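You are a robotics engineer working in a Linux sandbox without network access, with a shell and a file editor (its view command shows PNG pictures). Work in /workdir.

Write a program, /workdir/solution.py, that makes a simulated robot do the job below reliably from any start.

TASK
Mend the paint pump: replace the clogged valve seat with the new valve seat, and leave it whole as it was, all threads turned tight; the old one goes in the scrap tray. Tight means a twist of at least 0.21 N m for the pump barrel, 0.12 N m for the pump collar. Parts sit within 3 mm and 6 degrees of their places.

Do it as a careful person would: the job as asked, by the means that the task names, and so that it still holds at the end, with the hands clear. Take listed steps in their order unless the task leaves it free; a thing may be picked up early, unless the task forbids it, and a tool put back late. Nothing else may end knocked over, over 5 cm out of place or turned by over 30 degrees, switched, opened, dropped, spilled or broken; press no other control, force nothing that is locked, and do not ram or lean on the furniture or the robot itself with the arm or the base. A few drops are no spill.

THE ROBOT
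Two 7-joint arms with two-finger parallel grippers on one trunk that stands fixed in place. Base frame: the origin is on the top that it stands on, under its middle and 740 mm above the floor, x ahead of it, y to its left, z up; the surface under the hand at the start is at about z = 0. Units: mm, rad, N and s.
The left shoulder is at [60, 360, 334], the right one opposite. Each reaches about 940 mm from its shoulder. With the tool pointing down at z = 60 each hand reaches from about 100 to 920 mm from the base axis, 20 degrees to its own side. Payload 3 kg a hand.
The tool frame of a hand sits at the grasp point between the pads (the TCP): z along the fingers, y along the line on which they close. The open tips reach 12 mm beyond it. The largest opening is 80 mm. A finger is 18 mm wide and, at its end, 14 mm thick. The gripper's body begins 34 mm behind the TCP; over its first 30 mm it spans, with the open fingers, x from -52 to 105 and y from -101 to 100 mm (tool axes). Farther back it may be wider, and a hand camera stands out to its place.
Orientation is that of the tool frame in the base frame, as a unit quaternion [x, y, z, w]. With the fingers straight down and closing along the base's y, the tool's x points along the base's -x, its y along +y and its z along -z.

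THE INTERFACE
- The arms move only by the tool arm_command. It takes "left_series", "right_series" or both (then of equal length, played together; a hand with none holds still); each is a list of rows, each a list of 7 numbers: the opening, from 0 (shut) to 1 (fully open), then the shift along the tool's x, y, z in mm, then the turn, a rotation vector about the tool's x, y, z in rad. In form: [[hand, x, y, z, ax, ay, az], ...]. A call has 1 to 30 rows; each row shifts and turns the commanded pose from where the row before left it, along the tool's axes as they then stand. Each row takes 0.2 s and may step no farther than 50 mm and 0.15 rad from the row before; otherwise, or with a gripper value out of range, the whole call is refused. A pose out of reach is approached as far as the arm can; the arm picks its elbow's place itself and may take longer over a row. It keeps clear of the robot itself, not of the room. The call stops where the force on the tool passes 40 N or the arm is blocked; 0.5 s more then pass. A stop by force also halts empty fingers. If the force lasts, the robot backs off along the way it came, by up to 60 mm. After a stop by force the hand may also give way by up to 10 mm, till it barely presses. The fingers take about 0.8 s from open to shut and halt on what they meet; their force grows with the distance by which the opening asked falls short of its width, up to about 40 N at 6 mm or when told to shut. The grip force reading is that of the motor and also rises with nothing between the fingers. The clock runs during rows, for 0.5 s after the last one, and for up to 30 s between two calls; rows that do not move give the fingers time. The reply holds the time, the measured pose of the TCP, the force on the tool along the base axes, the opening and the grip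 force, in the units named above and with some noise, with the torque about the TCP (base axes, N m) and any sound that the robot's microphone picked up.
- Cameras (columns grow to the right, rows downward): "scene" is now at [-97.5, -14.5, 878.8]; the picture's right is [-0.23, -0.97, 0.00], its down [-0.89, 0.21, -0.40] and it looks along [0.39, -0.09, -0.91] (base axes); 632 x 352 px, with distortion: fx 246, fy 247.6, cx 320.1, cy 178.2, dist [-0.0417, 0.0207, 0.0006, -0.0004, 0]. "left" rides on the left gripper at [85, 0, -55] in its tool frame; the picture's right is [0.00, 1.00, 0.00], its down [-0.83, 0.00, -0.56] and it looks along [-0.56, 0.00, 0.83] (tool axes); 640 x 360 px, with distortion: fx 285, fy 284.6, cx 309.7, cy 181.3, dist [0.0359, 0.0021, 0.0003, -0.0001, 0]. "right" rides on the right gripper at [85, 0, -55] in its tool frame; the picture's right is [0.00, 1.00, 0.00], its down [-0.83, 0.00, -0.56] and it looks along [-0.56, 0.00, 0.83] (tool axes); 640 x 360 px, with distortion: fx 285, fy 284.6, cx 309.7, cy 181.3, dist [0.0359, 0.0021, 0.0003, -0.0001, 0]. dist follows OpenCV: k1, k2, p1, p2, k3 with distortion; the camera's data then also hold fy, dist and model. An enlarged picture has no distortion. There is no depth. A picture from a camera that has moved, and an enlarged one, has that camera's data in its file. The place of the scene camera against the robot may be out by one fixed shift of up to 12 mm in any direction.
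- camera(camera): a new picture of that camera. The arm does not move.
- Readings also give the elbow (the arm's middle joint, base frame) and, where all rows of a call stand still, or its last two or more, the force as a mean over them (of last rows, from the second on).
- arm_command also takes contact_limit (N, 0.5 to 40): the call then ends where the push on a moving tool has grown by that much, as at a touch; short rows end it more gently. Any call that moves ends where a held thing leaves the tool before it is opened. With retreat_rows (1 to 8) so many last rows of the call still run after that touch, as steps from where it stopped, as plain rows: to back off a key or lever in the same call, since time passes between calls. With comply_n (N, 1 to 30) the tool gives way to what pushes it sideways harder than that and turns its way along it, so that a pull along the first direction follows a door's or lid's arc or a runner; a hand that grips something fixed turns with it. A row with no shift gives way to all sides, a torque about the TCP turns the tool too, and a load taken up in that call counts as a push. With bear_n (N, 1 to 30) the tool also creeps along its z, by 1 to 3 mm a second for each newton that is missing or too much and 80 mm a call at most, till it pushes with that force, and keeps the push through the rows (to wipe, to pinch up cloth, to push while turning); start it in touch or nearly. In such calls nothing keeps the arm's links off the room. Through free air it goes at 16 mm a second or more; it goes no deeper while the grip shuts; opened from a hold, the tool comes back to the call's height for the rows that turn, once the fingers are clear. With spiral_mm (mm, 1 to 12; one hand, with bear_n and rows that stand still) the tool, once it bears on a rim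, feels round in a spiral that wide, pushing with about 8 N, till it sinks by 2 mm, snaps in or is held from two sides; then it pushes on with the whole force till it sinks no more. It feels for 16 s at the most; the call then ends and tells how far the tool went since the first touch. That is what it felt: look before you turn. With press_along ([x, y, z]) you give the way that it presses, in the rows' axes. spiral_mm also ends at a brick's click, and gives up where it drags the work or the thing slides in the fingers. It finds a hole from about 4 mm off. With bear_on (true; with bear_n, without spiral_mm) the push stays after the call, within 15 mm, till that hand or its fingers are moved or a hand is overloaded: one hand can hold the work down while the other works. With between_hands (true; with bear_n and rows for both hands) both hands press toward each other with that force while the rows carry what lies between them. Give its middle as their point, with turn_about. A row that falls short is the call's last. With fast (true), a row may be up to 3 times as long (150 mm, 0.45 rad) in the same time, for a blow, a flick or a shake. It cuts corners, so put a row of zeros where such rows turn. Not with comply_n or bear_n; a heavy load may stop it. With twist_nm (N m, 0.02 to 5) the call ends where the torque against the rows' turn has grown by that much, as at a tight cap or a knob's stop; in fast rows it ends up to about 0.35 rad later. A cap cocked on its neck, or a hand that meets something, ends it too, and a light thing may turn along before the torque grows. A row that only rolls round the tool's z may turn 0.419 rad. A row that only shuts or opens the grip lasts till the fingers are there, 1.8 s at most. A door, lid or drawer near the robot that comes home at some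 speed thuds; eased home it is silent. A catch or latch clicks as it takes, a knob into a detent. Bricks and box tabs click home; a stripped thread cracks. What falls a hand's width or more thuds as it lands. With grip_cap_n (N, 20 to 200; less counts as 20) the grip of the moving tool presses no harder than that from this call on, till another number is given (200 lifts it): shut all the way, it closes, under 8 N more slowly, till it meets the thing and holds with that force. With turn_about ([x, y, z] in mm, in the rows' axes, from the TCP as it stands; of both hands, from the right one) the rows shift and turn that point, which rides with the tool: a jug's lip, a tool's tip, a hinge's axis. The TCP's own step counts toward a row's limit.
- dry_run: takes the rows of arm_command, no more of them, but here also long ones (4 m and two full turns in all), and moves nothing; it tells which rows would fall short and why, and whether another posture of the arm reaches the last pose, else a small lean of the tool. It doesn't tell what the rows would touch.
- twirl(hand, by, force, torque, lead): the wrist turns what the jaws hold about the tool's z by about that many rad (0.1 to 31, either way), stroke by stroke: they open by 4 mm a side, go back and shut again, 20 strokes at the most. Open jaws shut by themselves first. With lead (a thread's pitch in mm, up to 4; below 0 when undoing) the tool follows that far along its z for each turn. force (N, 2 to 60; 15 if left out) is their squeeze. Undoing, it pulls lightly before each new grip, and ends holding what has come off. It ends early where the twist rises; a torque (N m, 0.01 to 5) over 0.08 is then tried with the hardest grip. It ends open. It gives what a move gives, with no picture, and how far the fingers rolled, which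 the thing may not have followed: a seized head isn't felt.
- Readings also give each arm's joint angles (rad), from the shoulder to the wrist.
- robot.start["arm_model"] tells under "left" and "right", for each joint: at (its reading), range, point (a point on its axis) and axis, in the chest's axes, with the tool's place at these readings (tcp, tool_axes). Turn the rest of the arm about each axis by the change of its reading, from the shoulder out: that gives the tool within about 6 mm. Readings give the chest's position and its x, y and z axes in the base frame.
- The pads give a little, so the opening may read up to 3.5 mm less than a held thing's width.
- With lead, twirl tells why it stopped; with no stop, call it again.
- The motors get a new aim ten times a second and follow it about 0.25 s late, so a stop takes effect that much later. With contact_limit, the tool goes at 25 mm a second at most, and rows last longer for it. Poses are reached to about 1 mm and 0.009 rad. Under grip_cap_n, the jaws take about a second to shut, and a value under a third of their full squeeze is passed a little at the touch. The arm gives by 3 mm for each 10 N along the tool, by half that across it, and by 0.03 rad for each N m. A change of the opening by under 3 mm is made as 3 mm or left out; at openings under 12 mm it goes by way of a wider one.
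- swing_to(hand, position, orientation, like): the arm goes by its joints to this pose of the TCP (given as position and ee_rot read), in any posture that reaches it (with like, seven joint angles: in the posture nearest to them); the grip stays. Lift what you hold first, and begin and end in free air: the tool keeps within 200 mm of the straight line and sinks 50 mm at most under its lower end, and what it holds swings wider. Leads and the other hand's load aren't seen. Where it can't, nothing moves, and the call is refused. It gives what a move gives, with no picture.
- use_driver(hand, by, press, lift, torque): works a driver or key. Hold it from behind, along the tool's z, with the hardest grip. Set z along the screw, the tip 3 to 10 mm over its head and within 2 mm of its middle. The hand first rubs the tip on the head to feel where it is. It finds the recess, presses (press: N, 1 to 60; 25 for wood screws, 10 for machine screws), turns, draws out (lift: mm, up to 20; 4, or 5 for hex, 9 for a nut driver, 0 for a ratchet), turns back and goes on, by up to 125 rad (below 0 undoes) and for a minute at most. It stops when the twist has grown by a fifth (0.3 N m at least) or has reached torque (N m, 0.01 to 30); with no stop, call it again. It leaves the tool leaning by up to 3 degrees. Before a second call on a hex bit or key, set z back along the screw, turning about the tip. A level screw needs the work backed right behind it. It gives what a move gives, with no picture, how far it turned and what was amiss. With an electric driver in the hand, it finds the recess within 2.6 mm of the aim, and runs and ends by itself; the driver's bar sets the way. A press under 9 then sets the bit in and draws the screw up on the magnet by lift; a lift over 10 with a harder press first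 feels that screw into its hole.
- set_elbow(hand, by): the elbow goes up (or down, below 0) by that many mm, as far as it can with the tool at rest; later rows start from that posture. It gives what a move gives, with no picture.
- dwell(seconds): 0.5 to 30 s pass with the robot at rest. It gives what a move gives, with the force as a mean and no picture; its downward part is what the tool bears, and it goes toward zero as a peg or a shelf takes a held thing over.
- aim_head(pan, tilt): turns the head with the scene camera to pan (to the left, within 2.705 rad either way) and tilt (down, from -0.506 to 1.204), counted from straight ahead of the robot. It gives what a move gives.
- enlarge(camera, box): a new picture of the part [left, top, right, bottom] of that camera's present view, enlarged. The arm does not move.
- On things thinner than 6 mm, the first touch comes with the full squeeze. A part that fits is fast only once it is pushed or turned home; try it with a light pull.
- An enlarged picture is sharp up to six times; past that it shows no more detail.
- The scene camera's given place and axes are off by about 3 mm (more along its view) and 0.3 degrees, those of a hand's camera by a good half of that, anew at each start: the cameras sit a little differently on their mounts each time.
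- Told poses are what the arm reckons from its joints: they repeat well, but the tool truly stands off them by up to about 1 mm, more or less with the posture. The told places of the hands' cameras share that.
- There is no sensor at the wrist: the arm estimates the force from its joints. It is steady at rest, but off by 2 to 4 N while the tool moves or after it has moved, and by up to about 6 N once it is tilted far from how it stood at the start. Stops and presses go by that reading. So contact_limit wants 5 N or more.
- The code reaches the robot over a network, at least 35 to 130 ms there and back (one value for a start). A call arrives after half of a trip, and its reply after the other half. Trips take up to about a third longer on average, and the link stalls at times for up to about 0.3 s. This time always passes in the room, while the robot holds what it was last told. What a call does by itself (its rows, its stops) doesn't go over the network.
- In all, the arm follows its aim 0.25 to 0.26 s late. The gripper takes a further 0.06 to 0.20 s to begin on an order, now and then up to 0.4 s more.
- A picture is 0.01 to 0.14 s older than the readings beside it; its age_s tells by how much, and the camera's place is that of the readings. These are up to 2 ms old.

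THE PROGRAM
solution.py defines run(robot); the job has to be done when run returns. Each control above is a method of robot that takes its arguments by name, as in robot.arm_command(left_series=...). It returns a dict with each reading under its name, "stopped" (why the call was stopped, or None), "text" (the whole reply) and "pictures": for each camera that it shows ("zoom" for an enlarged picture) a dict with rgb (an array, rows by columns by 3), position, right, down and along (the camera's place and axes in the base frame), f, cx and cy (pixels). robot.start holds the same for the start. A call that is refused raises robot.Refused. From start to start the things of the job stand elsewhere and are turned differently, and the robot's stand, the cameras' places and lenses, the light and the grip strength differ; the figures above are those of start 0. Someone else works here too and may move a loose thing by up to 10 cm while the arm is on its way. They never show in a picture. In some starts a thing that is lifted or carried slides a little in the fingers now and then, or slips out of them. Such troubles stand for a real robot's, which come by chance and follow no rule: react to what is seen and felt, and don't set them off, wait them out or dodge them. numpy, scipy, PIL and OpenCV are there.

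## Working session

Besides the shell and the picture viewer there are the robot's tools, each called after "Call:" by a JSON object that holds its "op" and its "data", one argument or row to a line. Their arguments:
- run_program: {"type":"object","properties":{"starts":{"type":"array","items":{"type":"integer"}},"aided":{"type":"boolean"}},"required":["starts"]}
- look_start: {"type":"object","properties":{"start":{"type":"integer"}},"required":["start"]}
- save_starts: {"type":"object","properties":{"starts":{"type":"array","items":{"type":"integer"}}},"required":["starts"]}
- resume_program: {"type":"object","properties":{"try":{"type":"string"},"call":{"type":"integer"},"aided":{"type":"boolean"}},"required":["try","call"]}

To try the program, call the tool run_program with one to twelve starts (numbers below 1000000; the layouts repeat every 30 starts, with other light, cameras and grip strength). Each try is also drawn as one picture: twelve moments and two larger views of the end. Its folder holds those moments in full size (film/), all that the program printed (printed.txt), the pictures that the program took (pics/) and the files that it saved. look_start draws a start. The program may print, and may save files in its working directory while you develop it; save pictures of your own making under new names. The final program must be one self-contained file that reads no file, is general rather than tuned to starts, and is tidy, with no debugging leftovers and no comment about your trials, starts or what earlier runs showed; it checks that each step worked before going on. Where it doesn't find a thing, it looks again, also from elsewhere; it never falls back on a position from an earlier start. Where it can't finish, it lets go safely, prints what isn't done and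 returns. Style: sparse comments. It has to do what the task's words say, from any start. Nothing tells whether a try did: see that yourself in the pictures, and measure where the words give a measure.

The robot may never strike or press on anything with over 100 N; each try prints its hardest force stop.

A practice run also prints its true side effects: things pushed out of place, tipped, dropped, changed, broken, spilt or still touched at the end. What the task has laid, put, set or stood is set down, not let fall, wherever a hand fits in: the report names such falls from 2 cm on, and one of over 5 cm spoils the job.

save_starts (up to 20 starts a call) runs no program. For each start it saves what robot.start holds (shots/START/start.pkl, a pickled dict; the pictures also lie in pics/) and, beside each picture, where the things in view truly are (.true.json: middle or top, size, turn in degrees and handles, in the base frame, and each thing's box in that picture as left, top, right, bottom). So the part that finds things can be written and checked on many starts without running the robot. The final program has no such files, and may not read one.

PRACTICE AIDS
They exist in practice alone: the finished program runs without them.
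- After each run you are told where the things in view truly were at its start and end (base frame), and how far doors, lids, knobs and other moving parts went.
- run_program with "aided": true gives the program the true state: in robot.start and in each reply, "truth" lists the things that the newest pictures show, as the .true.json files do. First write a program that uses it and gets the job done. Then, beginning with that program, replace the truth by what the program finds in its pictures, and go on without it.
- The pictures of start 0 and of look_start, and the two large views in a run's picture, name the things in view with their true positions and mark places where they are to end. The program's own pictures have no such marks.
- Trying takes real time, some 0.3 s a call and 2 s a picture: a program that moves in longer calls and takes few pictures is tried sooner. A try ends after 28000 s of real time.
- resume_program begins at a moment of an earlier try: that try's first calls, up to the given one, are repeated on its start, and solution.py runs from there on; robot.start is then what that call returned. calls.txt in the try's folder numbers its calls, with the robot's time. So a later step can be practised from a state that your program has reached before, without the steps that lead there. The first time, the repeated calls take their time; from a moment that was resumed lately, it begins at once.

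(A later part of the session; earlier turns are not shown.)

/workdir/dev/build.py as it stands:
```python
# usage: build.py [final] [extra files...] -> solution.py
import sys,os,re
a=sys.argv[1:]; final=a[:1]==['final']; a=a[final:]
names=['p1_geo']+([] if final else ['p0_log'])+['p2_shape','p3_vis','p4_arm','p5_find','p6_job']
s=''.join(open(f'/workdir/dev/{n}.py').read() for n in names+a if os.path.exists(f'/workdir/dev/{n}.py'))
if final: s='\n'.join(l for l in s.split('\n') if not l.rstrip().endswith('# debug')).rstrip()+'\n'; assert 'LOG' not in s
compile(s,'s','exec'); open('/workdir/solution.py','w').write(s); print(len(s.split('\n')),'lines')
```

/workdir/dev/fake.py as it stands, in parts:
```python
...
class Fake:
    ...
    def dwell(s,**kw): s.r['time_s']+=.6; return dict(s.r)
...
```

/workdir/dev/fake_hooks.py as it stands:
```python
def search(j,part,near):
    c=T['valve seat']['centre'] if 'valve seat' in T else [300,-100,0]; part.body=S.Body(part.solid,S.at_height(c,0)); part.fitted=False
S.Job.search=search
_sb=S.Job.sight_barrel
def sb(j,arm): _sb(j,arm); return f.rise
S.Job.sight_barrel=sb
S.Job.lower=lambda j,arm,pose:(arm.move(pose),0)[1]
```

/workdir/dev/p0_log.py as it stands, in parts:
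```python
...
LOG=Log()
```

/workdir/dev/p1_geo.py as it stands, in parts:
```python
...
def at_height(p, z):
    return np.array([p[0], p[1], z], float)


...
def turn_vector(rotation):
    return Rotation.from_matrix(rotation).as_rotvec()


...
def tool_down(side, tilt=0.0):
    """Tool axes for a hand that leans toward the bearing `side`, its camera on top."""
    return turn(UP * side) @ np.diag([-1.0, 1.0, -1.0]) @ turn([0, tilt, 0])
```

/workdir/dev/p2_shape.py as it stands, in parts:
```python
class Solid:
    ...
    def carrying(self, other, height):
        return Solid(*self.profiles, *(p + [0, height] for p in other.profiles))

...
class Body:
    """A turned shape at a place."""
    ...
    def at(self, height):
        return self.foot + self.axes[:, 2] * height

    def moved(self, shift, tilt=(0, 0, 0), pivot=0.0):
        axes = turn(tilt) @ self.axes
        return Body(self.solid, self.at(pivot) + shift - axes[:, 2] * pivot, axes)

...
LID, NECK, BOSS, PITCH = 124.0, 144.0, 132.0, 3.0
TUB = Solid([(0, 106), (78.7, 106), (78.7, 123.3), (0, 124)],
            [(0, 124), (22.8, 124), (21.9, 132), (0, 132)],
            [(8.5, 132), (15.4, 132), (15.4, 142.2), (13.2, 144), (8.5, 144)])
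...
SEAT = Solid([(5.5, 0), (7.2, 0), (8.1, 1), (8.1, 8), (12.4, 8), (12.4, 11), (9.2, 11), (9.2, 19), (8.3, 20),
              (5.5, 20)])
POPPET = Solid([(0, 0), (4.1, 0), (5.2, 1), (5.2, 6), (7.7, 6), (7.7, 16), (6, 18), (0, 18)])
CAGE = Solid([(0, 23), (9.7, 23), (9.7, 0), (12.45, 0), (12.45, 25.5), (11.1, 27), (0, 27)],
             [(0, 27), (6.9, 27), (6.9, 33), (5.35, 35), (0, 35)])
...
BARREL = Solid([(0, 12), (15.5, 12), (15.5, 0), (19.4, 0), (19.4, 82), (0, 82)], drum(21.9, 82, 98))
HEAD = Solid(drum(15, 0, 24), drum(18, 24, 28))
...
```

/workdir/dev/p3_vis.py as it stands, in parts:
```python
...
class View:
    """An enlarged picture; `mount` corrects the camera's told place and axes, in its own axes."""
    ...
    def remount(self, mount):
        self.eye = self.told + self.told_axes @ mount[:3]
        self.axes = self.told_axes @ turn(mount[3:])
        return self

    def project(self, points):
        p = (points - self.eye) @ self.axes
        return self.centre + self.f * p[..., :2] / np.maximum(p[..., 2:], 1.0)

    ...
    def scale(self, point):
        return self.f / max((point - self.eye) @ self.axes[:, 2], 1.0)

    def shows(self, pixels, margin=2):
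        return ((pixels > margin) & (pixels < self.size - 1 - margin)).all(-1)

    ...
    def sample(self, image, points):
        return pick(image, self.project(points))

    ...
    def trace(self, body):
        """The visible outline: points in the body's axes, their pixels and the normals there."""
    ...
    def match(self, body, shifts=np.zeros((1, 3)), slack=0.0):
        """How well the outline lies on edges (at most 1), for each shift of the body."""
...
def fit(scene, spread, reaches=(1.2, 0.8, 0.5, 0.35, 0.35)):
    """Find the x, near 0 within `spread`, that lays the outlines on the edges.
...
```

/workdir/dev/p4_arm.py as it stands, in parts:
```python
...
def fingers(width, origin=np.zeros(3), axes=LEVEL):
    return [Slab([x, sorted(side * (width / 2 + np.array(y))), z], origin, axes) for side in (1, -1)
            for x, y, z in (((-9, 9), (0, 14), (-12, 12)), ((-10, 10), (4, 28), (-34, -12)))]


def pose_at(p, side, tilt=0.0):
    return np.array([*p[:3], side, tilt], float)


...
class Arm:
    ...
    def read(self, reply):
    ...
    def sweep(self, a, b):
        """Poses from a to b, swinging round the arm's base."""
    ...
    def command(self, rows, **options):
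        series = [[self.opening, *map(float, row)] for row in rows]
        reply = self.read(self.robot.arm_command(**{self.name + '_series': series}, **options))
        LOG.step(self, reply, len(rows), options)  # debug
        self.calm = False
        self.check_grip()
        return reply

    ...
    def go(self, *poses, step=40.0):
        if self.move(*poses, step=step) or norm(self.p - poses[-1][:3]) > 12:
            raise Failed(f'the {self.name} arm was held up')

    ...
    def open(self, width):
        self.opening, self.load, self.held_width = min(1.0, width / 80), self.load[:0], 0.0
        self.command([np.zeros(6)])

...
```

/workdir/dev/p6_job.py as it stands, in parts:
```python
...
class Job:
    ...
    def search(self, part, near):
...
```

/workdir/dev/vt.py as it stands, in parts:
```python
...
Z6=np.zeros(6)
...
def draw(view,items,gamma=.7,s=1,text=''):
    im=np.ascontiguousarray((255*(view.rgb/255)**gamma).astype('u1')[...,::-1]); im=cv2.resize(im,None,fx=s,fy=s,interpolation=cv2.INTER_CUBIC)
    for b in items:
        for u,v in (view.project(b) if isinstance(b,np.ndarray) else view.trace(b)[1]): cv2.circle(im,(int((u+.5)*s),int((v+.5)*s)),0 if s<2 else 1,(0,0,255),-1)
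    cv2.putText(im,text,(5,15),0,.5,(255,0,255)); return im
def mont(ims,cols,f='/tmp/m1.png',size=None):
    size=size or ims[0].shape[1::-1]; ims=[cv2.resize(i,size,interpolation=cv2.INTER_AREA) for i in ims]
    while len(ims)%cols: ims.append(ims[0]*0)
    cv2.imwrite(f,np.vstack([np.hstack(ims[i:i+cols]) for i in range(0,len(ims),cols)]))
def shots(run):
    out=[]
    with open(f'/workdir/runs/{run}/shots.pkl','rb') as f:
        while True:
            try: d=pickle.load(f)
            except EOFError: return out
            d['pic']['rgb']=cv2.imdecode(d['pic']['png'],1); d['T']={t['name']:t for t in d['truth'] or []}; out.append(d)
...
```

```bash
cd /workdir && OMP_NUM_THREADS=1 python3 dev/fake.py $(seq 1 19) | cut -c1-330
```

```text
1 ERR try: f.job=S.Job(f); f.job.run(); out='ok' | File "/workdir/solution.py", line 1339, in run | self.survey() | File "/workdir/solution.py", line 839, in survey | foot = find_tub(self.overview()) | File "/workdir/dev/fake.py", line 45, in <lambda> | S.find_tub=lambda v:S.at_height(T['paint tub']['centre'],0) | KeyError: 'pai
2 ERR try: f.job=S.Job(f); f.job.run(); out='ok' | File "/workdir/solution.py", line 1339, in run | self.survey() | File "/workdir/solution.py", line 839, in survey | foot = find_tub(self.overview()) | File "/workdir/dev/fake.py", line 45, in <lambda> | S.find_tub=lambda v:S.at_height(T['paint tub']['centre'],0) | KeyError: 'pai
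3 ok calls 194 sim 454 cpu 6 
4 ERR (); out='ok' | File "/workdir/solution.py", line 1344, in run | self.set_down(self.take(self.old), self.old, [(0, at_height(self.tray[0], 4))]) | File "/workdir/solution.py", line 1098, in set_down | foot, side = self.put_poses(arm, part, spots) | File "/workdir/solution.py", line 1094, in put_poses | raise Failed(f'there 
5 ok calls 193 sim 455 cpu 6 
6 ERR try: f.job=S.Job(f); f.job.run(); out='ok' | File "/workdir/solution.py", line 1339, in run | self.survey() | File "/workdir/solution.py", line 839, in survey | foot = find_tub(self.overview()) | File "/workdir/dev/fake.py", line 45, in <lambda> | S.find_tub=lambda v:S.at_height(T['paint tub']['centre'],0) | KeyError: 'pai
7 ERR try: f.job=S.Job(f); f.job.run(); out='ok' | File "/workdir/solution.py", line 1339, in run | self.survey() | File "/workdir/solution.py", line 839, in survey | foot = find_tub(self.overview()) | File "/workdir/dev/fake.py", line 45, in <lambda> | S.find_tub=lambda v:S.at_height(T['paint tub']['centre'],0) | KeyError: 'pai
8 ERR try: f.job=S.Job(f); f.job.run(); out='ok' | File "/workdir/solution.py", line 1339, in run | self.survey() | File "/workdir/solution.py", line 839, in survey | foot = find_tub(self.overview()) | File "/workdir/dev/fake.py", line 45, in <lambda> | S.find_tub=lambda v:S.at_height(T['paint tub']['centre'],0) | KeyError: 'pai
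9 ok calls 191 sim 441 cpu 6 
10 ERR try: f.job=S.Job(f); f.job.run(); out='ok' | File "/workdir/solution.py", line 1339, in run | self.survey() | File "/workdir/solution.py", line 839, in survey | foot = find_tub(self.overview()) | File "/workdir/dev/fake.py", line 45, in <lambda> | S.find_tub=lambda v:S.at_height(T['paint tub']['centre'],0) | KeyError: 'pa
11 ERR try: f.job=S.Job(f); f.job.run(); out='ok' | File "/workdir/solution.py", line 1339, in run | self.survey() | File "/workdir/solution.py", line 839, in survey | foot = find_tub(self.overview()) | File "/workdir/dev/fake.py", line 45, in <lambda> | S.find_tub=lambda v:S.at_height(T['paint tub']['centre'],0) | KeyError: 'pa
12 ERR (); out='ok' | File "/workdir/solution.py", line 1344, in run | self.set_down(self.take(self.old), self.old, [(0, at_height(self.tray[0], 4))]) | File "/workdir/solution.py", line 1098, in set_down | foot, side = self.put_poses(arm, part, spots) | File "/workdir/solution.py", line 1094, in put_poses | raise Failed(f'there
13 ERR try: f.job=S.Job(f); f.job.run(); out='ok' | File "/workdir/solution.py", line 1339, in run | self.survey() | File "/workdir/solution.py", line 839, in survey | foot = find_tub(self.overview()) | File "/workdir/dev/fake.py", line 45, in <lambda> | S.find_tub=lambda v:S.at_height(T['paint tub']['centre'],0) | KeyError: 'pa
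14 ERR (); out='ok' | File "/workdir/solution.py", line 1344, in run | self.set_down(self.take(self.old), self.old, [(0, at_height(self.tray[0], 4))]) | File "/workdir/solution.py", line 1098, in set_down | foot, side = self.put_poses(arm, part, spots) | File "/workdir/solution.py", line 1094, in put_poses | raise Failed(f'there
15 ERR try: f.job=S.Job(f); f.job.run(); out='ok' | File "/workdir/solution.py", line 1339, in run | self.survey() | File "/workdir/solution.py", line 839, in survey | foot = find_tub(self.overview()) | File "/workdir/dev/fake.py", line 45, in <lambda> | S.find_tub=lambda v:S.at_height(T['paint tub']['centre'],0) | KeyError: 'pa
16 ERR try: f.job=S.Job(f); f.job.run(); out='ok' | File "/workdir/solution.py", line 1339, in run | self.survey() | File "/workdir/solution.py", line 839, in survey | foot = find_tub(self.overview()) | File "/workdir/dev/fake.py", line 45, in <lambda> | S.find_tub=lambda v:S.at_height(T['paint tub']['centre'],0) | KeyError: 'pa
17 ERR (); out='ok' | File "/workdir/solution.py", line 1344, in run | self.set_down(self.take(self.old), self.old, [(0, at_height(self.tray[0], 4))]) | File "/workdir/solution.py", line 1098, in set_down | foot, side = self.put_poses(arm, part, spots) | File "/workdir/solution.py", line 1094, in put_poses | raise Failed(f'there
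18 ERR (); out='ok' | File "/workdir/solution.py", line 1344, in run | self.set_down(self.take(self.old), self.old, [(0, at_height(self.tray[0], 4))]) | File "/workdir/solution.py", line 1098, in set_down | foot, side = self.put_poses(arm, part, spots) | File "/workdir/solution.py", line 1094, in put_poses | raise Failed(f'there
19 ok calls 192 sim 441 cpu 5 
```

Call:
{"op": "run_program", "data": {
  "starts": [0,3],
  "aided": true
}}

```text
start 0: the program ran to its end; ended at 504 s after 382 calls; force stops 0; side effects: pump cage is still touched; picture: runs/023_start0/film.png
truly, at the start (base frame, mm): valve seat middle [371.0, -109.0, 10.0], turned 58.0 degrees; pump barrel middle [350.0, 100.0, 178.0], turned -90.0 degrees; pump collar middle [350.0, 100.0, 222.0], turned -90.0 degrees; pump head middle [350.0, 79.0, 270.0], turned -90.0 degrees; pump scrap top [188.0, -114.0, 4.0], turned -144.0 degrees; leaflet middle [615.0, 11.0, 133.0], turned -88.0 degrees; paint tub middle [350.0, 100.0, 72.0], turned -90.0 degrees
truly, at the end (base frame, mm): valve seat middle [350.0, 101.0, 146.0], turned 61.0 degrees; steel poppet middle [348.0, 99.0, 162.0], turned -49.0 degrees; poppet cage middle [341.0, 95.0, 211.0], turned -106.0 degrees; spring middle [336.0, 92.0, 235.0], turned -104.0 degrees; pump barrel middle [349.0, 270.0, 46.0], turned 15.0 degrees; pump collar middle [349.0, 270.0, 90.0], turned 15.0 degrees; clogged valve seat middle [188.0, -116.0, 14.0], turned -105.0 degrees; pump scrap top [188.0, -114.0, 4.0], turned -144.0 degrees; paint tub middle [350.0, 100.0, 72.0], turned -90.0 degrees; leaflet middle [615.0, 11.0, 133.0], turned -88.0 degrees; scrap tray middle [188.0, -114.0, 14.0], turned -144.0 degrees
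Not done: Failed('the cage does not go into its place')

start 3: the program ran to its end; ended at 493 s after 377 calls; force stops 0; side effects: pump cage is still touched; picture: runs/023_start3/film.png
truly, at the start (base frame, mm): valve seat middle [416.0, 18.0, 10.0], turned 115.0 degrees; pump plunger middle [350.0, 150.0, 236.0], turned -90.0 degrees; pump barrel middle [350.0, 150.0, 178.0], turned -90.0 degrees; pump collar middle [350.0, 150.0, 222.0], turned -90.0 degrees; pump head middle [350.0, 129.0, 270.0], turned -90.0 degrees; pump scrap top [161.0, 1.0, 4.0], turned 46.0 degrees; leaflet middle [604.0, 67.0, 133.0], turned -93.0 degrees; paint tub middle [350.0, 150.0, 72.0], turned -90.0 degrees
truly, at the end (base frame, mm): valve seat middle [351.0, 152.0, 146.0], turned 40.0 degrees; steel poppet middle [356.0, 157.0, 165.0], turned -104.0 degrees; poppet cage middle [347.0, 148.0, 207.0], turned -88.0 degrees; spring middle [344.0, 144.0, 231.0], turned -88.0 degrees; pump plunger middle [441.0, 300.0, 78.0], turned -87.0 degrees; pump barrel middle [441.0, 301.0, 46.0], turned -180.0 degrees; pump collar middle [441.0, 301.0, 90.0], turned -180.0 degrees; pump head middle [442.0, 280.0, 112.0], turned -87.0 degrees; clogged valve seat middle [159.0, -1.0, 14.0], turned -178.0 degrees; pump scrap top [161.0, 1.0, 4.0], turned 46.0 degrees; paint tub middle [351.0, 152.0, 72.0], turned -88.0 degrees; leaflet middle [604.0, 67.0, 133.0], turned -93.0 degrees; scrap tray middle [161.0, 1.0, 14.0], turned 46.0 degrees
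Not done: Failed('the cage does not go into its place')
```

```bash
cd /workdir && grep -v " \. [lr] n=" runs/023_start0/log.txt | grep -v " shot " | sed 's/np.float64//g' | cut -c1-150 | sed -n '1,4p;18,70p'
```

```text
  34.0 cal left [-0.42  1.13  0.91] [-0.66 -1.56  4.29] [349.04 100.9    0.  ] [(0.71), (0.76), (0.76), (0.74)]
  63.9 cal right [-1.39 -0.65 -4.73] [-0.94  1.03  0.15] [349.9   99.41   0.  ] [(0.77), (0.77), (0.8), (0.83)]
  74.7 scene mount [ -2.65  -7.66 -10.44   0.     0.    -0.  ] nozzle -1.5781853071795864
  74.7 leaflet (array([526. ,   4.5,   0. ]), (0.045000000000000644)) tray (array([ 186.25, -116.  ,    0.  ]), (0.625))
 253.2    tub [348.52 100.75] 0.74 [('paint tub', [350.0, 100.0, 72.0], -90.0, 0)]
 253.2 take cage [348.5  100.84 147.  ] 0.83 0.55
 266.4    held cage [-0.84  0.09 -1.29] tilt -12.2 [(0.24), (0.36)]
 272.6    held cage [ 3.69  0.11 -2.14] tilt 0.3 [(0.43), (0.46)]
 277.2 set down cage -1.5
 282.3    tub [348.8  101.03] 0.74 [('paint tub', [350.0, 100.0, 72.0], -90.0, 0)]
 282.3 take poppet [347.87 101.38 150.  ] 0.87 0.87
 294.0    held poppet [-1.93  0.03  2.57] tilt -0.1 [(0.25), (0.33)]
 299.0    held poppet [ 6.33  0.11 -1.81] tilt 17.9 [(0.28), (0.38)]
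 303.6 set down poppet 1.3
 308.5    tub [348.89 101.  ] 0.75 [('paint tub', [350.0, 100.0, 72.0], -90.0, 0)]
 308.5 take old seat [348.65 101.52 136.  ] 0.62 0.62
 316.2    held old seat [-4.18 -0.03  2.18] tilt -0.1 [(0.21), (0.25)]
 325.5    held old seat [1.97 0.17 0.54] tilt -0.4 [(0.21), (0.44)]
 330.1 set down old seat 2.6
 335.6 take new seat [ 370.81 -108.      0.  ] 0.76 0.76
 338.8 take new seat [ 370.75 -108.18    0.  ] 0.77 0.77
 351.6    held new seat [ 1.36  0.01 -0.38] tilt 6.7 [(0.22), (0.28)]
 358.7    held new seat [-0.29  0.12  0.24] tilt 0.4 [(0.33), (0.34)]
 361.5    held new seat [-0.62  0.07  1.13] tilt -5.7 [(0.32), (0.36)]
 361.5    tub [348.82 100.96] 0.64 [('paint tub', [350.0, 100.0, 72.0], -90.0, 0)]
 371.9 insert new seat 1.2
 374.4    tub [349.04 100.81] 0.75 [('paint tub', [350.0, 100.0, 72.0], -90.0, 0)]
 374.4    after [0.18 0.6  0.  ] 0.8009927946152391
 377.8 take poppet [307.76  62.4  124.01] 0.76 0.76
 381.0 take poppet [307.6   62.21 124.01] 0.76 0.76
 393.7    held poppet [ 6.57  0.04 -1.04] tilt 18.0 [(0.08), (0.3)]
 398.6    held poppet [-0.13 -0.06  0.25] tilt -0.7 [(0.22), (0.24)]
 401.3    held poppet [  0.72  -0.02 -18.54] tilt -1.7 [(0.24), (0.46)]
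 401.3    tub [348.85 100.9 ] 0.67 [('paint tub', [350.0, 100.0, 72.0], -90.0, 0)]
 411.6 insert poppet -4.2
 414.1    tub [348.72 100.82] 0.71 [('paint tub', [350.0, 100.0, 72.0], -90.0, 0)]
 414.1    after [-1.28 -0.58  0.  ] 0.30541948233847493
 417.8 take cage [387.46 138.94 124.04] 0.85 0.7
 431.3    held cage [-0.29  0.03  1.18] tilt -0.4 [(0.17), (0.26)]
 436.9    held cage [ 0.09 -0.14  0.07] tilt 0.8 [(0.31), (0.3)]
 439.7    held cage [-0.54  0.08  0.05] tilt -0.9 [(0.34), (0.36)]
 439.7    tub [348.85 101.22] 0.72 [('paint tub', [350.0, 100.0, 72.0], -90.0, 0)]
 449.7 insert cage 19.7
 451.1    held cage [-0.87  0.09 -1.29] tilt -11.5 [(0.26), (0.32)]
 453.5    held cage [-0.27  0.13 -0.02] tilt -0.8 [(0.4), (0.37)]
 453.5    tub [349.13 101.34] 0.73 [('paint tub', [350.0, 100.0, 72.0], -90.0, 0)]
 460.8 insert cage 17.3
 462.2    held cage [ 0.26  0.18 -0.11] tilt -0.5 [(0.32), (0.34)]
 464.6    held cage [ 2.57  0.17 -1.6 ] tilt -1.1 [(0.46), (0.6)]
 464.6    tub [349.46 101.35] 0.71 [('paint tub', [350.0, 100.0, 72.0], -90.0, 0)]
 474.7 insert cage 17.3
 476.1    held cage [-1.22  0.05  0.71] tilt -0.5 [(0.36), (0.35)]
 478.5    held cage [ 3.07  0.15 -2.41] tilt -1.5 [(0.46), (0.58)]
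 478.5    tub [349.19 101.18] 0.72 [('paint tub', [350.0, 100.0, 72.0], -90.0, 0)]
 487.9 insert cage 16.8
 489.5    held cage [ 2.41  0.19 -1.46] tilt -2.1 [(0.31), (0.43)]
 492.0    held cage [ 2.24  0.11 -0.13] tilt 5.1 [(0.62), (0.68)]
```

```bash
cd /workdir && cat >> dev/vt.py <<'E'
import re
def mounts(run):
    L=open(f'/workdir/runs/{run}/log.txt').read(); M={}
    for c in ('left','right'):
        m=re.search(r'cal %s \[(.*?)\] \[(.*?)\]'%c,L)
        if m: M[c]=np.r_[np.fromstring(m[1],sep=' '),np.fromstring(m[2],sep=' ')/1000]
    m=re.search(r'scene mount \[(.*?)\]',L); M['scene']=np.fromstring(m[1],sep=' ') if m else Z6
    return M
def toolof(view):
    """tool place and axes from the told camera"""
    Lx=np.array([[0,1,0],[-0.8290,0,-0.5592],[-0.5592,0,0.8290]]).T
    A=view.told_axes@Lx.T; return view.told-A@[85,0,-55],A
E
cat > /tmp/t.py <<'E'
exec(open('dev/vt.py').read())
run='023_start0'; S=shots(run); M=mounts(run)
ims=[]
for i,s in enumerate(S):
    if s['tag'].split()[0] in('gripped','carried','over'):
        ims.append(draw(View(s['pic'],M[s['cam']]),[],text=f"{i} {s['tag']}"))
mont(ims[:15],3,size=(480,270))
E
python3 /tmp/t.py
```

```text
(no output)
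```

View /tmp/m1.png

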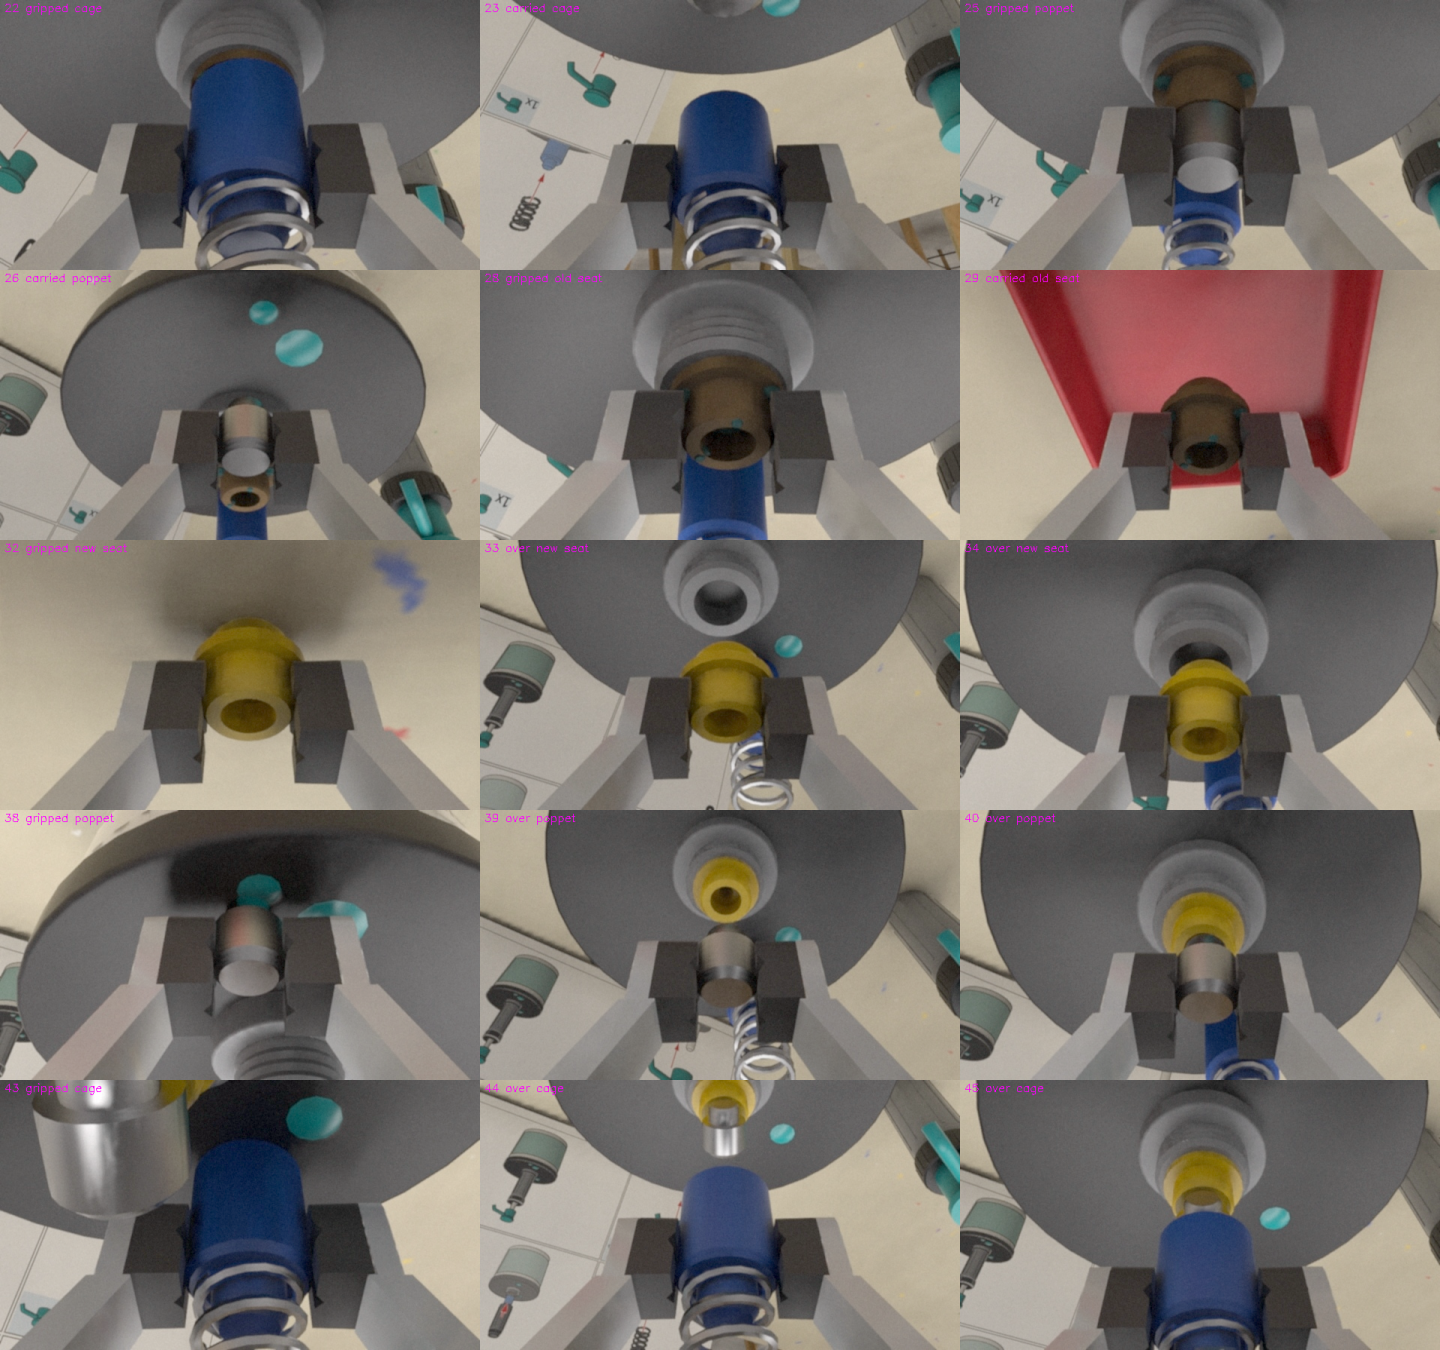

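```bash
cd /workdir && cat > /tmp/t.py <<'E'
exec(open('dev/vt.py').read())
run='023_start0'; S=shots(run); M=mounts(run)
ims=[]
for i,sol,foot,w in ((22,CAGE,[348.5,100.84,147],25),(25,POPPET,[347.87,101.38,150],14.3),(28,SEAT,[348.65,101.52,136],17.4),(32,SEAT,[370.75,-108.18,0],17.4)):
    s=S[i]; v=View(s['pic'],M['left']); p,A=toolof(v); v.blockers=fingers(w-2,p,A); b=Body(sol,foot)
    print(i,p,v.match(b), v.scale(b.foot))
    ims.append(draw(v,[b,Body(TUB,[348.7,101,0])],text=f"{i} {s['tag']}"))
mont(ims,2)
E
python3 /tmp/t.py
```

```text
22 [347.29 101.54 173.08] [0.22] 5.667643400071612
25 [347.35 101.95 169.91] [-0.02] 5.667950591636766
28 [348.22 101.72 161.03] [0.14] 5.647256023086181
32 [ 369.91 -105.99   24.41] [0.22] 5.676199530190363
```

View /tmp/m1.png

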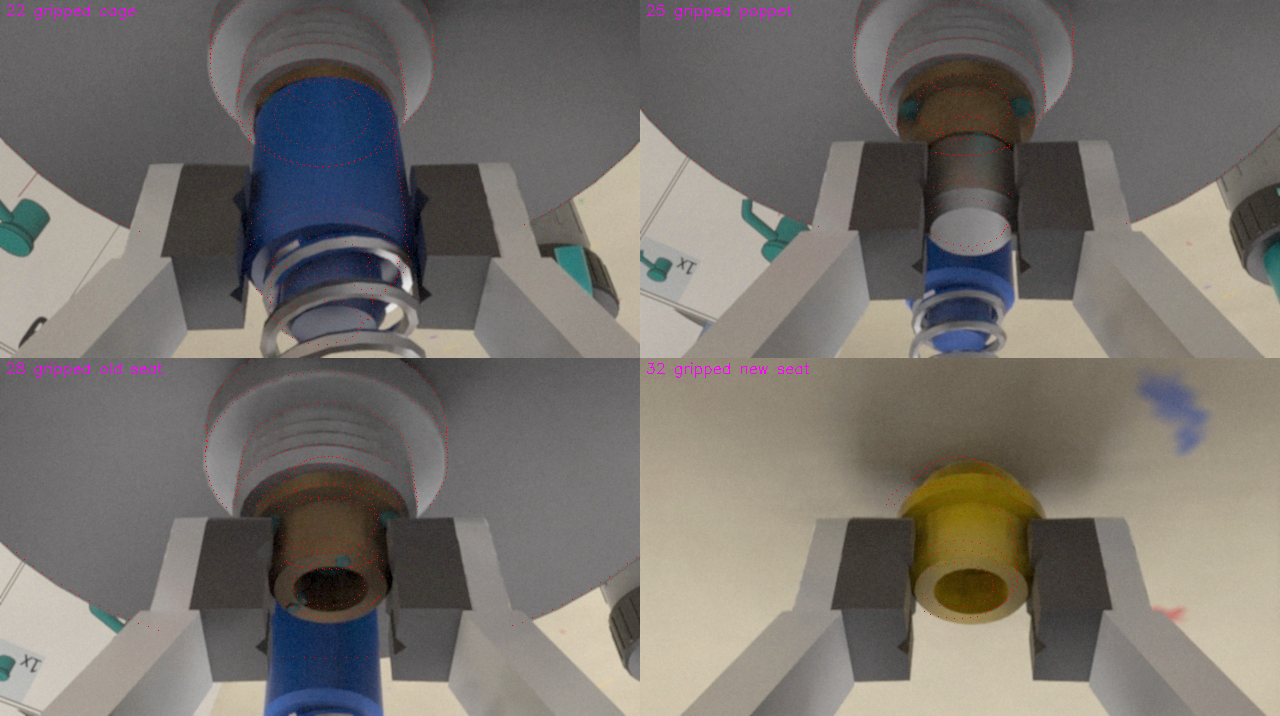

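```bash
cd /workdir && python3 - <<'E'
s=open('dev/vt.py').read()
i=s.index('def toolof')
s=s[:i]+'''def toolof(view,n,cam):
    st=pickle.load(open(f'/workdir/shots/{n}/start.pkl','rb')); v0=View(st['pictures'][cam]); R=Rotation.from_quat(st[cam+'_ee_rot']).as_matrix()
    A=view.told_axes@(R.T@v0.told_axes).T; return view.told-A@(R.T@(v0.told-st[cam+'_position'])),A
def crop(view,items,point,r=22,out=420,text='',col=(0,0,255)):
    c=view.project(point); k=out/(2*r*view.scale(point)); Mx=np.array([[k,0,out/2-k*c[0]],[0,k,out/2-k*c[1]]])
    im=cv2.warpAffine(np.ascontiguousarray((255*(view.rgb/255)**.65).astype('u1')[...,::-1]),Mx,(out,out),flags=cv2.INTER_CUBIC)
    for b,cc in zip(items,(col,(0,255,0),(255,255,0))):
        for u,v in (view.project(b) if isinstance(b,np.ndarray) else view.trace(b)[1])@Mx[:,:2].T+Mx[:,2]: cv2.circle(im,(int(round(u)),int(round(v))),1,cc,-1)
    cv2.putText(im,text,(5,15),0,.45,(255,0,255)); return im
'''
open('dev/vt.py','w').write(s)
E
cat > /tmp/t.py <<'E'
exec(open('dev/vt.py').read())
run='023_start0'; S=shots(run); M=mounts(run)
ims=[]
for i,sol,foot,w in ((22,CAGE,[348.5,100.84,147],25),(25,POPPET,[347.87,101.38,150],14.3),(28,SEAT,[348.65,101.52,136],17.4),(32,SEAT,[370.75,-108.18,0],17.4)):
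    s=S[i]; v=View(s['pic'],M['left']); p,A=toolof(v,0,'left'); v.blockers=fingers(w-2,p,A); b=Body(sol,foot)
    b=b.moved(-A[:,1]*((b.foot-p)@A[:,1]))
    x=fit(lambda x:[(v,b.moved(A@x))],[2,2,2],(2,1.5,1,.7,.5,.3)); b2=b.moved(A@x)
    print(i,p,(foot-p)@A,v.match(b),x,v.match(b2))
    ims.append(crop(v,[b,b2],b.at(sol.height/2),20,360,text=f"{i} {s['tag']}"))
mont(ims,4)
E
python3 /tmp/t.py; grep -B7 "shot 32" runs/023_start0/log.txt | cut -c1-120
```

```text
22 [348.64 101.48 173.  ] [ 0.5  -0.15 26.  ] [0.23] [ 0.03  0.79 -0.71] [0.43]
25 [348.64 101.54 169.84] [ 0.64  0.62 19.83] [0.04] [ 0.92  1.18 -2.18] [0.56]
28 [349.51 101.3  160.96] [ 0.65  0.96 24.95] [0.14] [ 0.61 -1.24 -0.52] [0.25]
32 [ 371.04 -106.72   24.34] [ 1.02 -1.06 24.34] [0.2] [ 0.01  1.1  -1.04] [0.64]
 341.3     . l n=3 p=[ 370.9 -107.9   32.7] s=[29.9 -0.1] w=34.7 f=[-0.1 -0.6 -0.4] tz=0.11 q3=-0.00  
 342.5     . l n=3 p=[ 370.7 -108.5   25. ] s=[30.1  0.2] w=34.7 f=[-0.4 -0.5  0.6] tz=0.1 q3=0.00  
 344.5     . l n=1 p=[ 370.4 -108.3   23.8] s=[30.3  0.2] w=34.7 f=[-0.6 -0.4  0.6] tz=0.12 q3=0.00  
 346.6     . l n=1 p=[ 370.2 -108.5   24.4] s=[29.7 -0.2] w=34.7 f=[-2.2 -0.4 -0.6] tz=0.06 q3=-0.00  
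 348.5     . l n=1 p=[ 371.4 -108.5   25.2] s=[30.1  0.2] w=34.7 f=[-1.  -1.3 -0.2] tz=-0.04 q3=0.00  
 350.4     . l n=1 p=[ 370.6 -107.4   24.1] s=[30.3  0.2] w=34.7 f=[-0.9 -1.   0.6] tz=0.02 q3=0.00  
 351.6     . l n=1 p=[ 370.8 -107.4   24.2] s=[29.8 -0.1] w=17.7 f=[-0.9 -0.7  1. ] tz=-0.03 q3=-0.00  
 351.6     shot 32 left gripped new seat
```

View /tmp/m1.png

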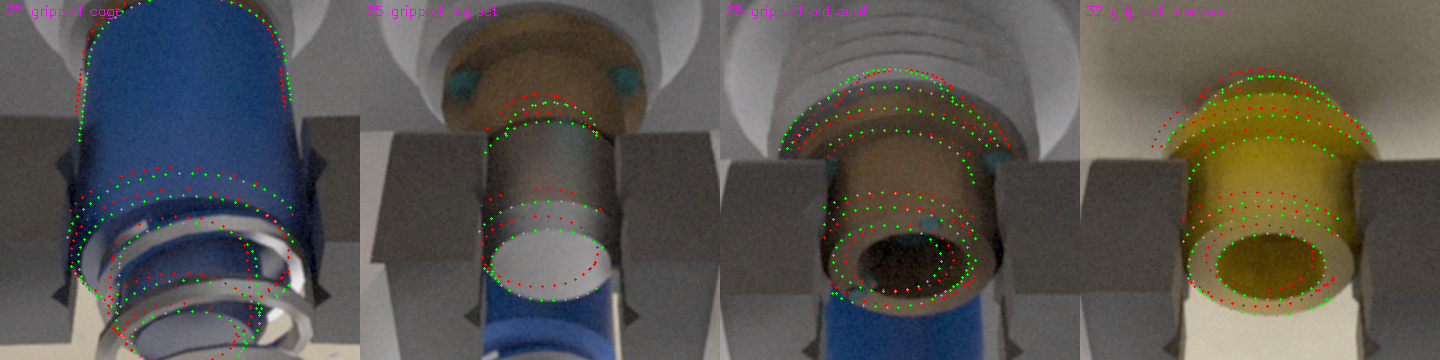

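```bash
cd /workdir && cat > /tmp/t.py <<'E'
exec(open('dev/vt.py').read())
def finger_plane(view,p,A,w):
    face=np.c_[np.full(1,0),np.zeros((1,2))]
    ys,zs=np.meshgrid(np.arange(3,17,.2)+w/2,np.arange(-2,11,1.0)); pts=np.stack([9+0*ys,ys,zs],-1)
    g=view.soft.mean(2); ds=np.arange(-5,5,.05); sc=[]
    if not view.shows(view.project(p+(pts*[1,-1,1]).reshape(-1,3)@A.T)).all(): return None
    for d in ds:
        a,b=(np.diff(view.sample(g,p+(pts*[1,k,1]+[0,d,0])@A.T),axis=1) for k in (1,-1))
        sc.append((a*b).sum()/np.sqrt((a*a).sum()*(b*b).sum()))
    return round(ds[np.argmax(sc)],2),round(max(sc),2)
for n in (0,3):
  run=f'023_start{n}'; S=shots(run); M=mounts(run); print(M)
  W={}; w={'l':80,'r':80}
  for l in open(f'runs/{run}/log.txt'):
    m=re.search(r' \. ([lr]) n=.* s=\[ *(\S+).* w=(\S+)',l)
    if m: w[m[1]]=float(m[3]); side=m[2]
    m=re.search(r'shot (\d+) ([lr])',l)
    if m: W[int(m[1])]=w[m[2]],side
  o=[]
  for i,s in enumerate(S[:46]):
    if s['cam']=='scene': continue
    v=View(s['pic'],M[s['cam']]); p,A=toolof(v,n,s['cam']); r=finger_plane(v,p,A,W[i][0])
    if r: o.append(f"{i}{s['cam'][0]} {s['tag'][:4]} w{W[i][0]:.0f} s{W[i][1]}: {r[0]} ({r[1]:.2f})")
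  print(' | '.join(o))
  st=pickle.load(open(f'shots/{n}/start.pkl','rb'))
E
python3 /tmp/t.py
```

```text
{'left': array([-0.42,  1.13,  0.91, -0.  , -0.  ,  0.  ]), 'right': array([-1.39, -0.65, -4.73, -0.  ,  0.  ,  0.  ]), 'scene': array([ -2.65,  -7.66, -10.44,   0.  ,   0.  ,  -0.  ])}
4l cal w80 s-42.5: 1.0 (0.98) | 8r cal w80 s-211.: -0.3 (0.97) | 15l barr w58 s80.: 0.95 (0.98) | 16l barr w58 s79.6: 0.95 (0.98) | 17l cap w37 s79.8: 1.3 (0.68) | 18l cap w37 s60.2: 0.4 (0.82) | 19l cap w37 s59.9: 0.45 (0.77) | 20l park w58 s59.8: 0.95 (0.98) | 22l grip w24 s60.: 1.1 (0.87) | 23l carr w24 s45.: 1.1 (0.95) | 24l take w32 s45.: 1.05 (0.78) | 25l grip w14 s45.: 1.1 (0.93) | 26l carr w14 s45.: 1.1 (0.96) | 27l take w34 s45.4: 1.05 (0.81) | 28l grip w18 s44.8: 1.1 (0.94) | 29l carr w18 s30.3: 1.1 (0.93) | 30l take w35 s29.8: 1.05 (0.95) | 31l take w35 s29.9: 1.1 (0.95) | 32l grip w18 s29.8: 1.1 (0.92) | 33l over w18 s30.: 1.1 (0.85) | 34l over w18 s30.: 1.05 (0.95) | 36l take w32 s30.: 1.05 (0.92) | 37l take w32 s30.: 1.1 (0.94) | 38l grip w14 s30.: 1.1 (0.89) | 39l over w14 s30.: 1.05 (0.94) | 40l over w14 s29.9: 1.05 (0.96) | 41l afte w29 s30.1: 1.05 (0.86) | 43l grip w24 s29.7: 1.1 (0.65) | 44l over w24 s30.3: 1.05 (0.88) | 45l over w24 s29.8: 1.1 (0.94)
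{'left': array([-0.25, -0.74, -1.81, -0.  , -0.  ,  0.  ]), 'right': array([-0.72,  0.75, -1.1 , -0.  ,  0.  , -0.  ]), 'scene': array([-1.76, -6.09, -9.93, -0.  , -0.  ,  0.  ])}
4l cal w80 s-36.: 0.5 (0.95) | 8r cal w80 s-208.6: 0.15 (0.87) | 16l barr w58 s70.: 0.5 (0.97) | 17l cap w38 s70.3: 1.5 (0.67) | 18l cap w38 s70.2: 1.55 (0.66) | 19l cap w38 s70.: 1.5 (0.77) | 20l park w58 s70.: 0.55 (0.98) | 22l grip w24 s75.: 0.65 (0.96) | 23l carr w24 s75.: 0.65 (0.93) | 24l take w31 s75.3: 0.65 (0.92) | 25l grip w14 s75.2: 0.65 (0.87) | 26l carr w14 s60.3: 0.65 (0.94) | 27l take w34 s59.6: 0.65 (0.93) | 28l grip w17 s60.: 0.65 (0.91) | 29l carr w17 s-29.9: 0.7 (0.68) | 31l grip w17 s-239.7: 0.65 (0.91) | 32l over w17 s44.6: 0.65 (0.90) | 33l over w17 s45.1: 0.65 (0.75) | 35l take w32 s44.7: 0.65 (0.94) | 36l grip w14 s45.2: 0.7 (0.91) | 37l over w14 s45.4: 0.65 (0.93) | 38l over w14 s44.8: 0.65 (0.94) | 41l grip w24 s44.9: 0.65 (0.64) | 42l over w24 s45.2: 0.65 (0.88) | 43l over w24 s44.9: 0.65 (0.86) | 44l over w24 s44.8: 0.65 (0.90) | 45l over w24 s44.9: 0.65 (0.86)
```

```bash
cd /workdir && python3 - <<'E'
s=open('/tmp/t.py').read(); i=s.index('def finger_plane'); j=s.index('for n in (0,3)')
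open('dev/vt.py','a').write(s[i:j])
E
cat > /tmp/t.py <<'E'
exec(open('dev/vt.py').read())
whole = TUB.carrying(BARREL, BOSS).carrying(HEAD, 256)
for run,n,foot in (('023_start0',0,[350,100,0]),('023_start3',3,[350,150,0]),('020_start1',1,None)):
  S=shots(run)
  if foot is None: foot=at_height(S[3]['T']['paint tub']['centre'],0)
  for cam in ('left','right'):
    V=[View(s['pic']) for s in S if s['cam']==cam and s['tag']=='cal']
    if len(V)<4: continue
    pump=Body(whole,foot)
    for name,sp in (('plain',[1e-3]*3),('tilt',[.01,.01,1e-3]),('tilt+z',[.01,.01,1])):
      sp=np.array(sp); sp[:2]*=1 if name!='plain' else 1e-3
      body=lambda x:pump.moved([*x[6:8],x[10]],[*x[8:10],0],180)
      x=fit(lambda x:[(v.remount(x[:6]),body(x)) for v in V],[2,2,3,.004,.004,.004,3,3,*sp],(4,3,2,1.2,.8,.5,.5))
      v=V[2].remount(x[:6]); p,A=toolof(v,n,cam)
      print(n,cam,name,x[:3],1000*x[3:6],x[6:8],1000*x[8:10],round(x[10],2),np.array([v.remount(x[:6]).match(body(x))[0] for v in V]),finger_plane(V[2],p,A,80)[0])
E
python3 /tmp/t.py
```

```text
0 left plain [-0.4   1.15  0.89] [-0.62 -1.63  4.38] [-0.96  0.9 ] [-0.  0.] 0.0 [0.71 0.76 0.76 0.73] 1.0
0 left tilt [-0.23  1.24  0.78] [-0.28 -2.63  5.96] [-1.01  0.86] [-0.95  2.16] 0.0 [0.71 0.75 0.76 0.73] 1.0
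0 left tilt+z [-0.29  1.35  0.62] [-0.19 -2.4   5.84] [-1.    0.84] [-0.84  2.07] 0.23 [0.71 0.75 0.76 0.73] 0.95
0 right plain [-1.39 -0.67 -4.74] [-1.    1.02  0.1 ] [-0.11 -0.59] [-0.  0.] -0.0 [0.76 0.77 0.8  0.82] -0.3
0 right tilt [-1.5  -0.65 -4.7 ] [-0.95  1.53 -0.63] [-0.14 -0.6 ] [-0.19  0.93] -0.0 [0.76 0.77 0.8  0.82] -0.35
0 right tilt+z [-1.43 -0.89 -4.3 ] [-0.91  1.12  0.14] [-0.07 -0.63] [-0.06  1.07] -0.57 [0.76 0.77 0.8  0.83] -0.35
3 left plain [-0.22 -0.72 -1.8 ] [-1.15 -4.73  3.15] [-0.48  0.81] [0. 0.] -0.0 [0.77 0.78 0.74 0.73] 0.55
3 left tilt [-0.27 -0.74 -1.77] [-1.17 -4.58  3.1 ] [-0.49  0.82] [0.43 0.66] -0.0 [0.77 0.78 0.74 0.73] 0.55
3 left tilt+z [-0.19 -0.95 -1.48] [-1.34 -4.97  3.68] [-0.53  0.83] [0.32 0.77] -0.39 [0.77 0.78 0.73 0.73] 0.55
3 right plain [-0.73  0.73 -1.11] [-3.09  3.98 -1.51] [-0.15 -0.06] [0. 0.] -0.0 [0.75 0.72 0.8  0.81] 0.1
3 right tilt [-0.58  0.82 -1.28] [-3.01  3.4  -0.9 ] [-0.1  -0.04] [1.11 0.69] -0.0 [0.74 0.72 0.79 0.81] 0.15
3 right tilt+z [-0.29  0.13 -0.16] [-2.96  1.76  1.63] [-0.01 -0.07] [1.29 0.73] -1.39 [0.74 0.71 0.82 0.82] 0.15Traceback (most recent call last):
  File "/tmp/t.py", line 5, in <module>
    if foot is None: foot=at_height(S[3]['T']['paint tub']['centre'],0)
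                                    ~~~~~~~~~^^^^^^^^^^^^^
KeyError: 'paint tub'
```

```bash
cd /workdir && cat > dev/x2.py <<'E'
def run(robot):
    job=Job(robot); a=job.arms[0]
    goal=pose_at([330,260,200],0.5)
    a.go(*a.sweep(a.pose,goal))
    def show(t,ref): LOG(t,(a.p-ref).round(2),(1000*turn_vector(a.axes@tool_down(0.5).T)).round(0))
    LOG.step=lambda *k:None
    for i in range(8): a.read(robot.dwell(seconds=0.5)); show('dwell',goal[:3])
    for i in range(3): a.command([np.zeros(6)]); show('zero',goal[:3])
    for i in range(3):
        a.command([[0.3,0,0,0,0,0]]); show('x+.3',goal[:3]); a.read(robot.dwell(seconds=0.5)); show('  d',goal[:3]); a.read(robot.dwell(seconds=1.0)); show('  d',goal[:3])
    for i in range(6): a.command([[0,0,1.5,0,0,0]]); show('z1.5',goal[:3])
    for i in range(3): a.command([[0,0,1.5,0,0,0]]*6); show('z9',goal[:3])
    for i in range(3): a.command([[0,0,-9,0,0,0]]); show('z-9',goal[:3]); a.command([[0,0,1.5,0,0,0]]*6,contact_limit=6); show('z9c',goal[:3])
    for i in range(4): a.read(robot.dwell(seconds=2)); show('dwell2',goal[:3])
E
python3 dev/build.py x2
```

```text
1371 lines
```

Call:
{"op": "run_program", "data": {
  "starts": [0],
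  "aided": true
}}

```text
start 0: the program ran to its end; ended at 54 s after 42 calls; force stops 0; side effects: none; picture: runs/024_start0/film.png
truly, at the start (base frame, mm): valve seat middle [371.0, -109.0, 10.0], turned 58.0 degrees; pump barrel middle [350.0, 100.0, 178.0], turned -90.0 degrees; pump collar middle [350.0, 100.0, 222.0], turned -90.0 degrees; pump head middle [350.0, 79.0, 270.0], turned -90.0 degrees; pump scrap top [188.0, -114.0, 4.0], turned -144.0 degrees; leaflet middle [615.0, 11.0, 133.0], turned -88.0 degrees; paint tub middle [350.0, 100.0, 72.0], turned -90.0 degrees
truly, at the end (base frame, mm): valve seat middle [371.0, -109.0, 10.0], turned 58.0 degrees; pump barrel middle [350.0, 100.0, 178.0], turned -90.0 degrees; pump collar middle [350.0, 100.0, 222.0], turned -90.0 degrees; pump head middle [350.0, 79.0, 270.0], turned -90.0 degrees; pump scrap top [188.0, -114.0, 4.0], turned -144.0 degrees; paint tub middle [350.0, 100.0, 72.0], turned -90.0 degrees; leaflet middle [615.0, 11.0, 133.0], turned -88.0 degrees; scrap tray middle [188.0, -114.0, 14.0], turned -144.0 degrees
```

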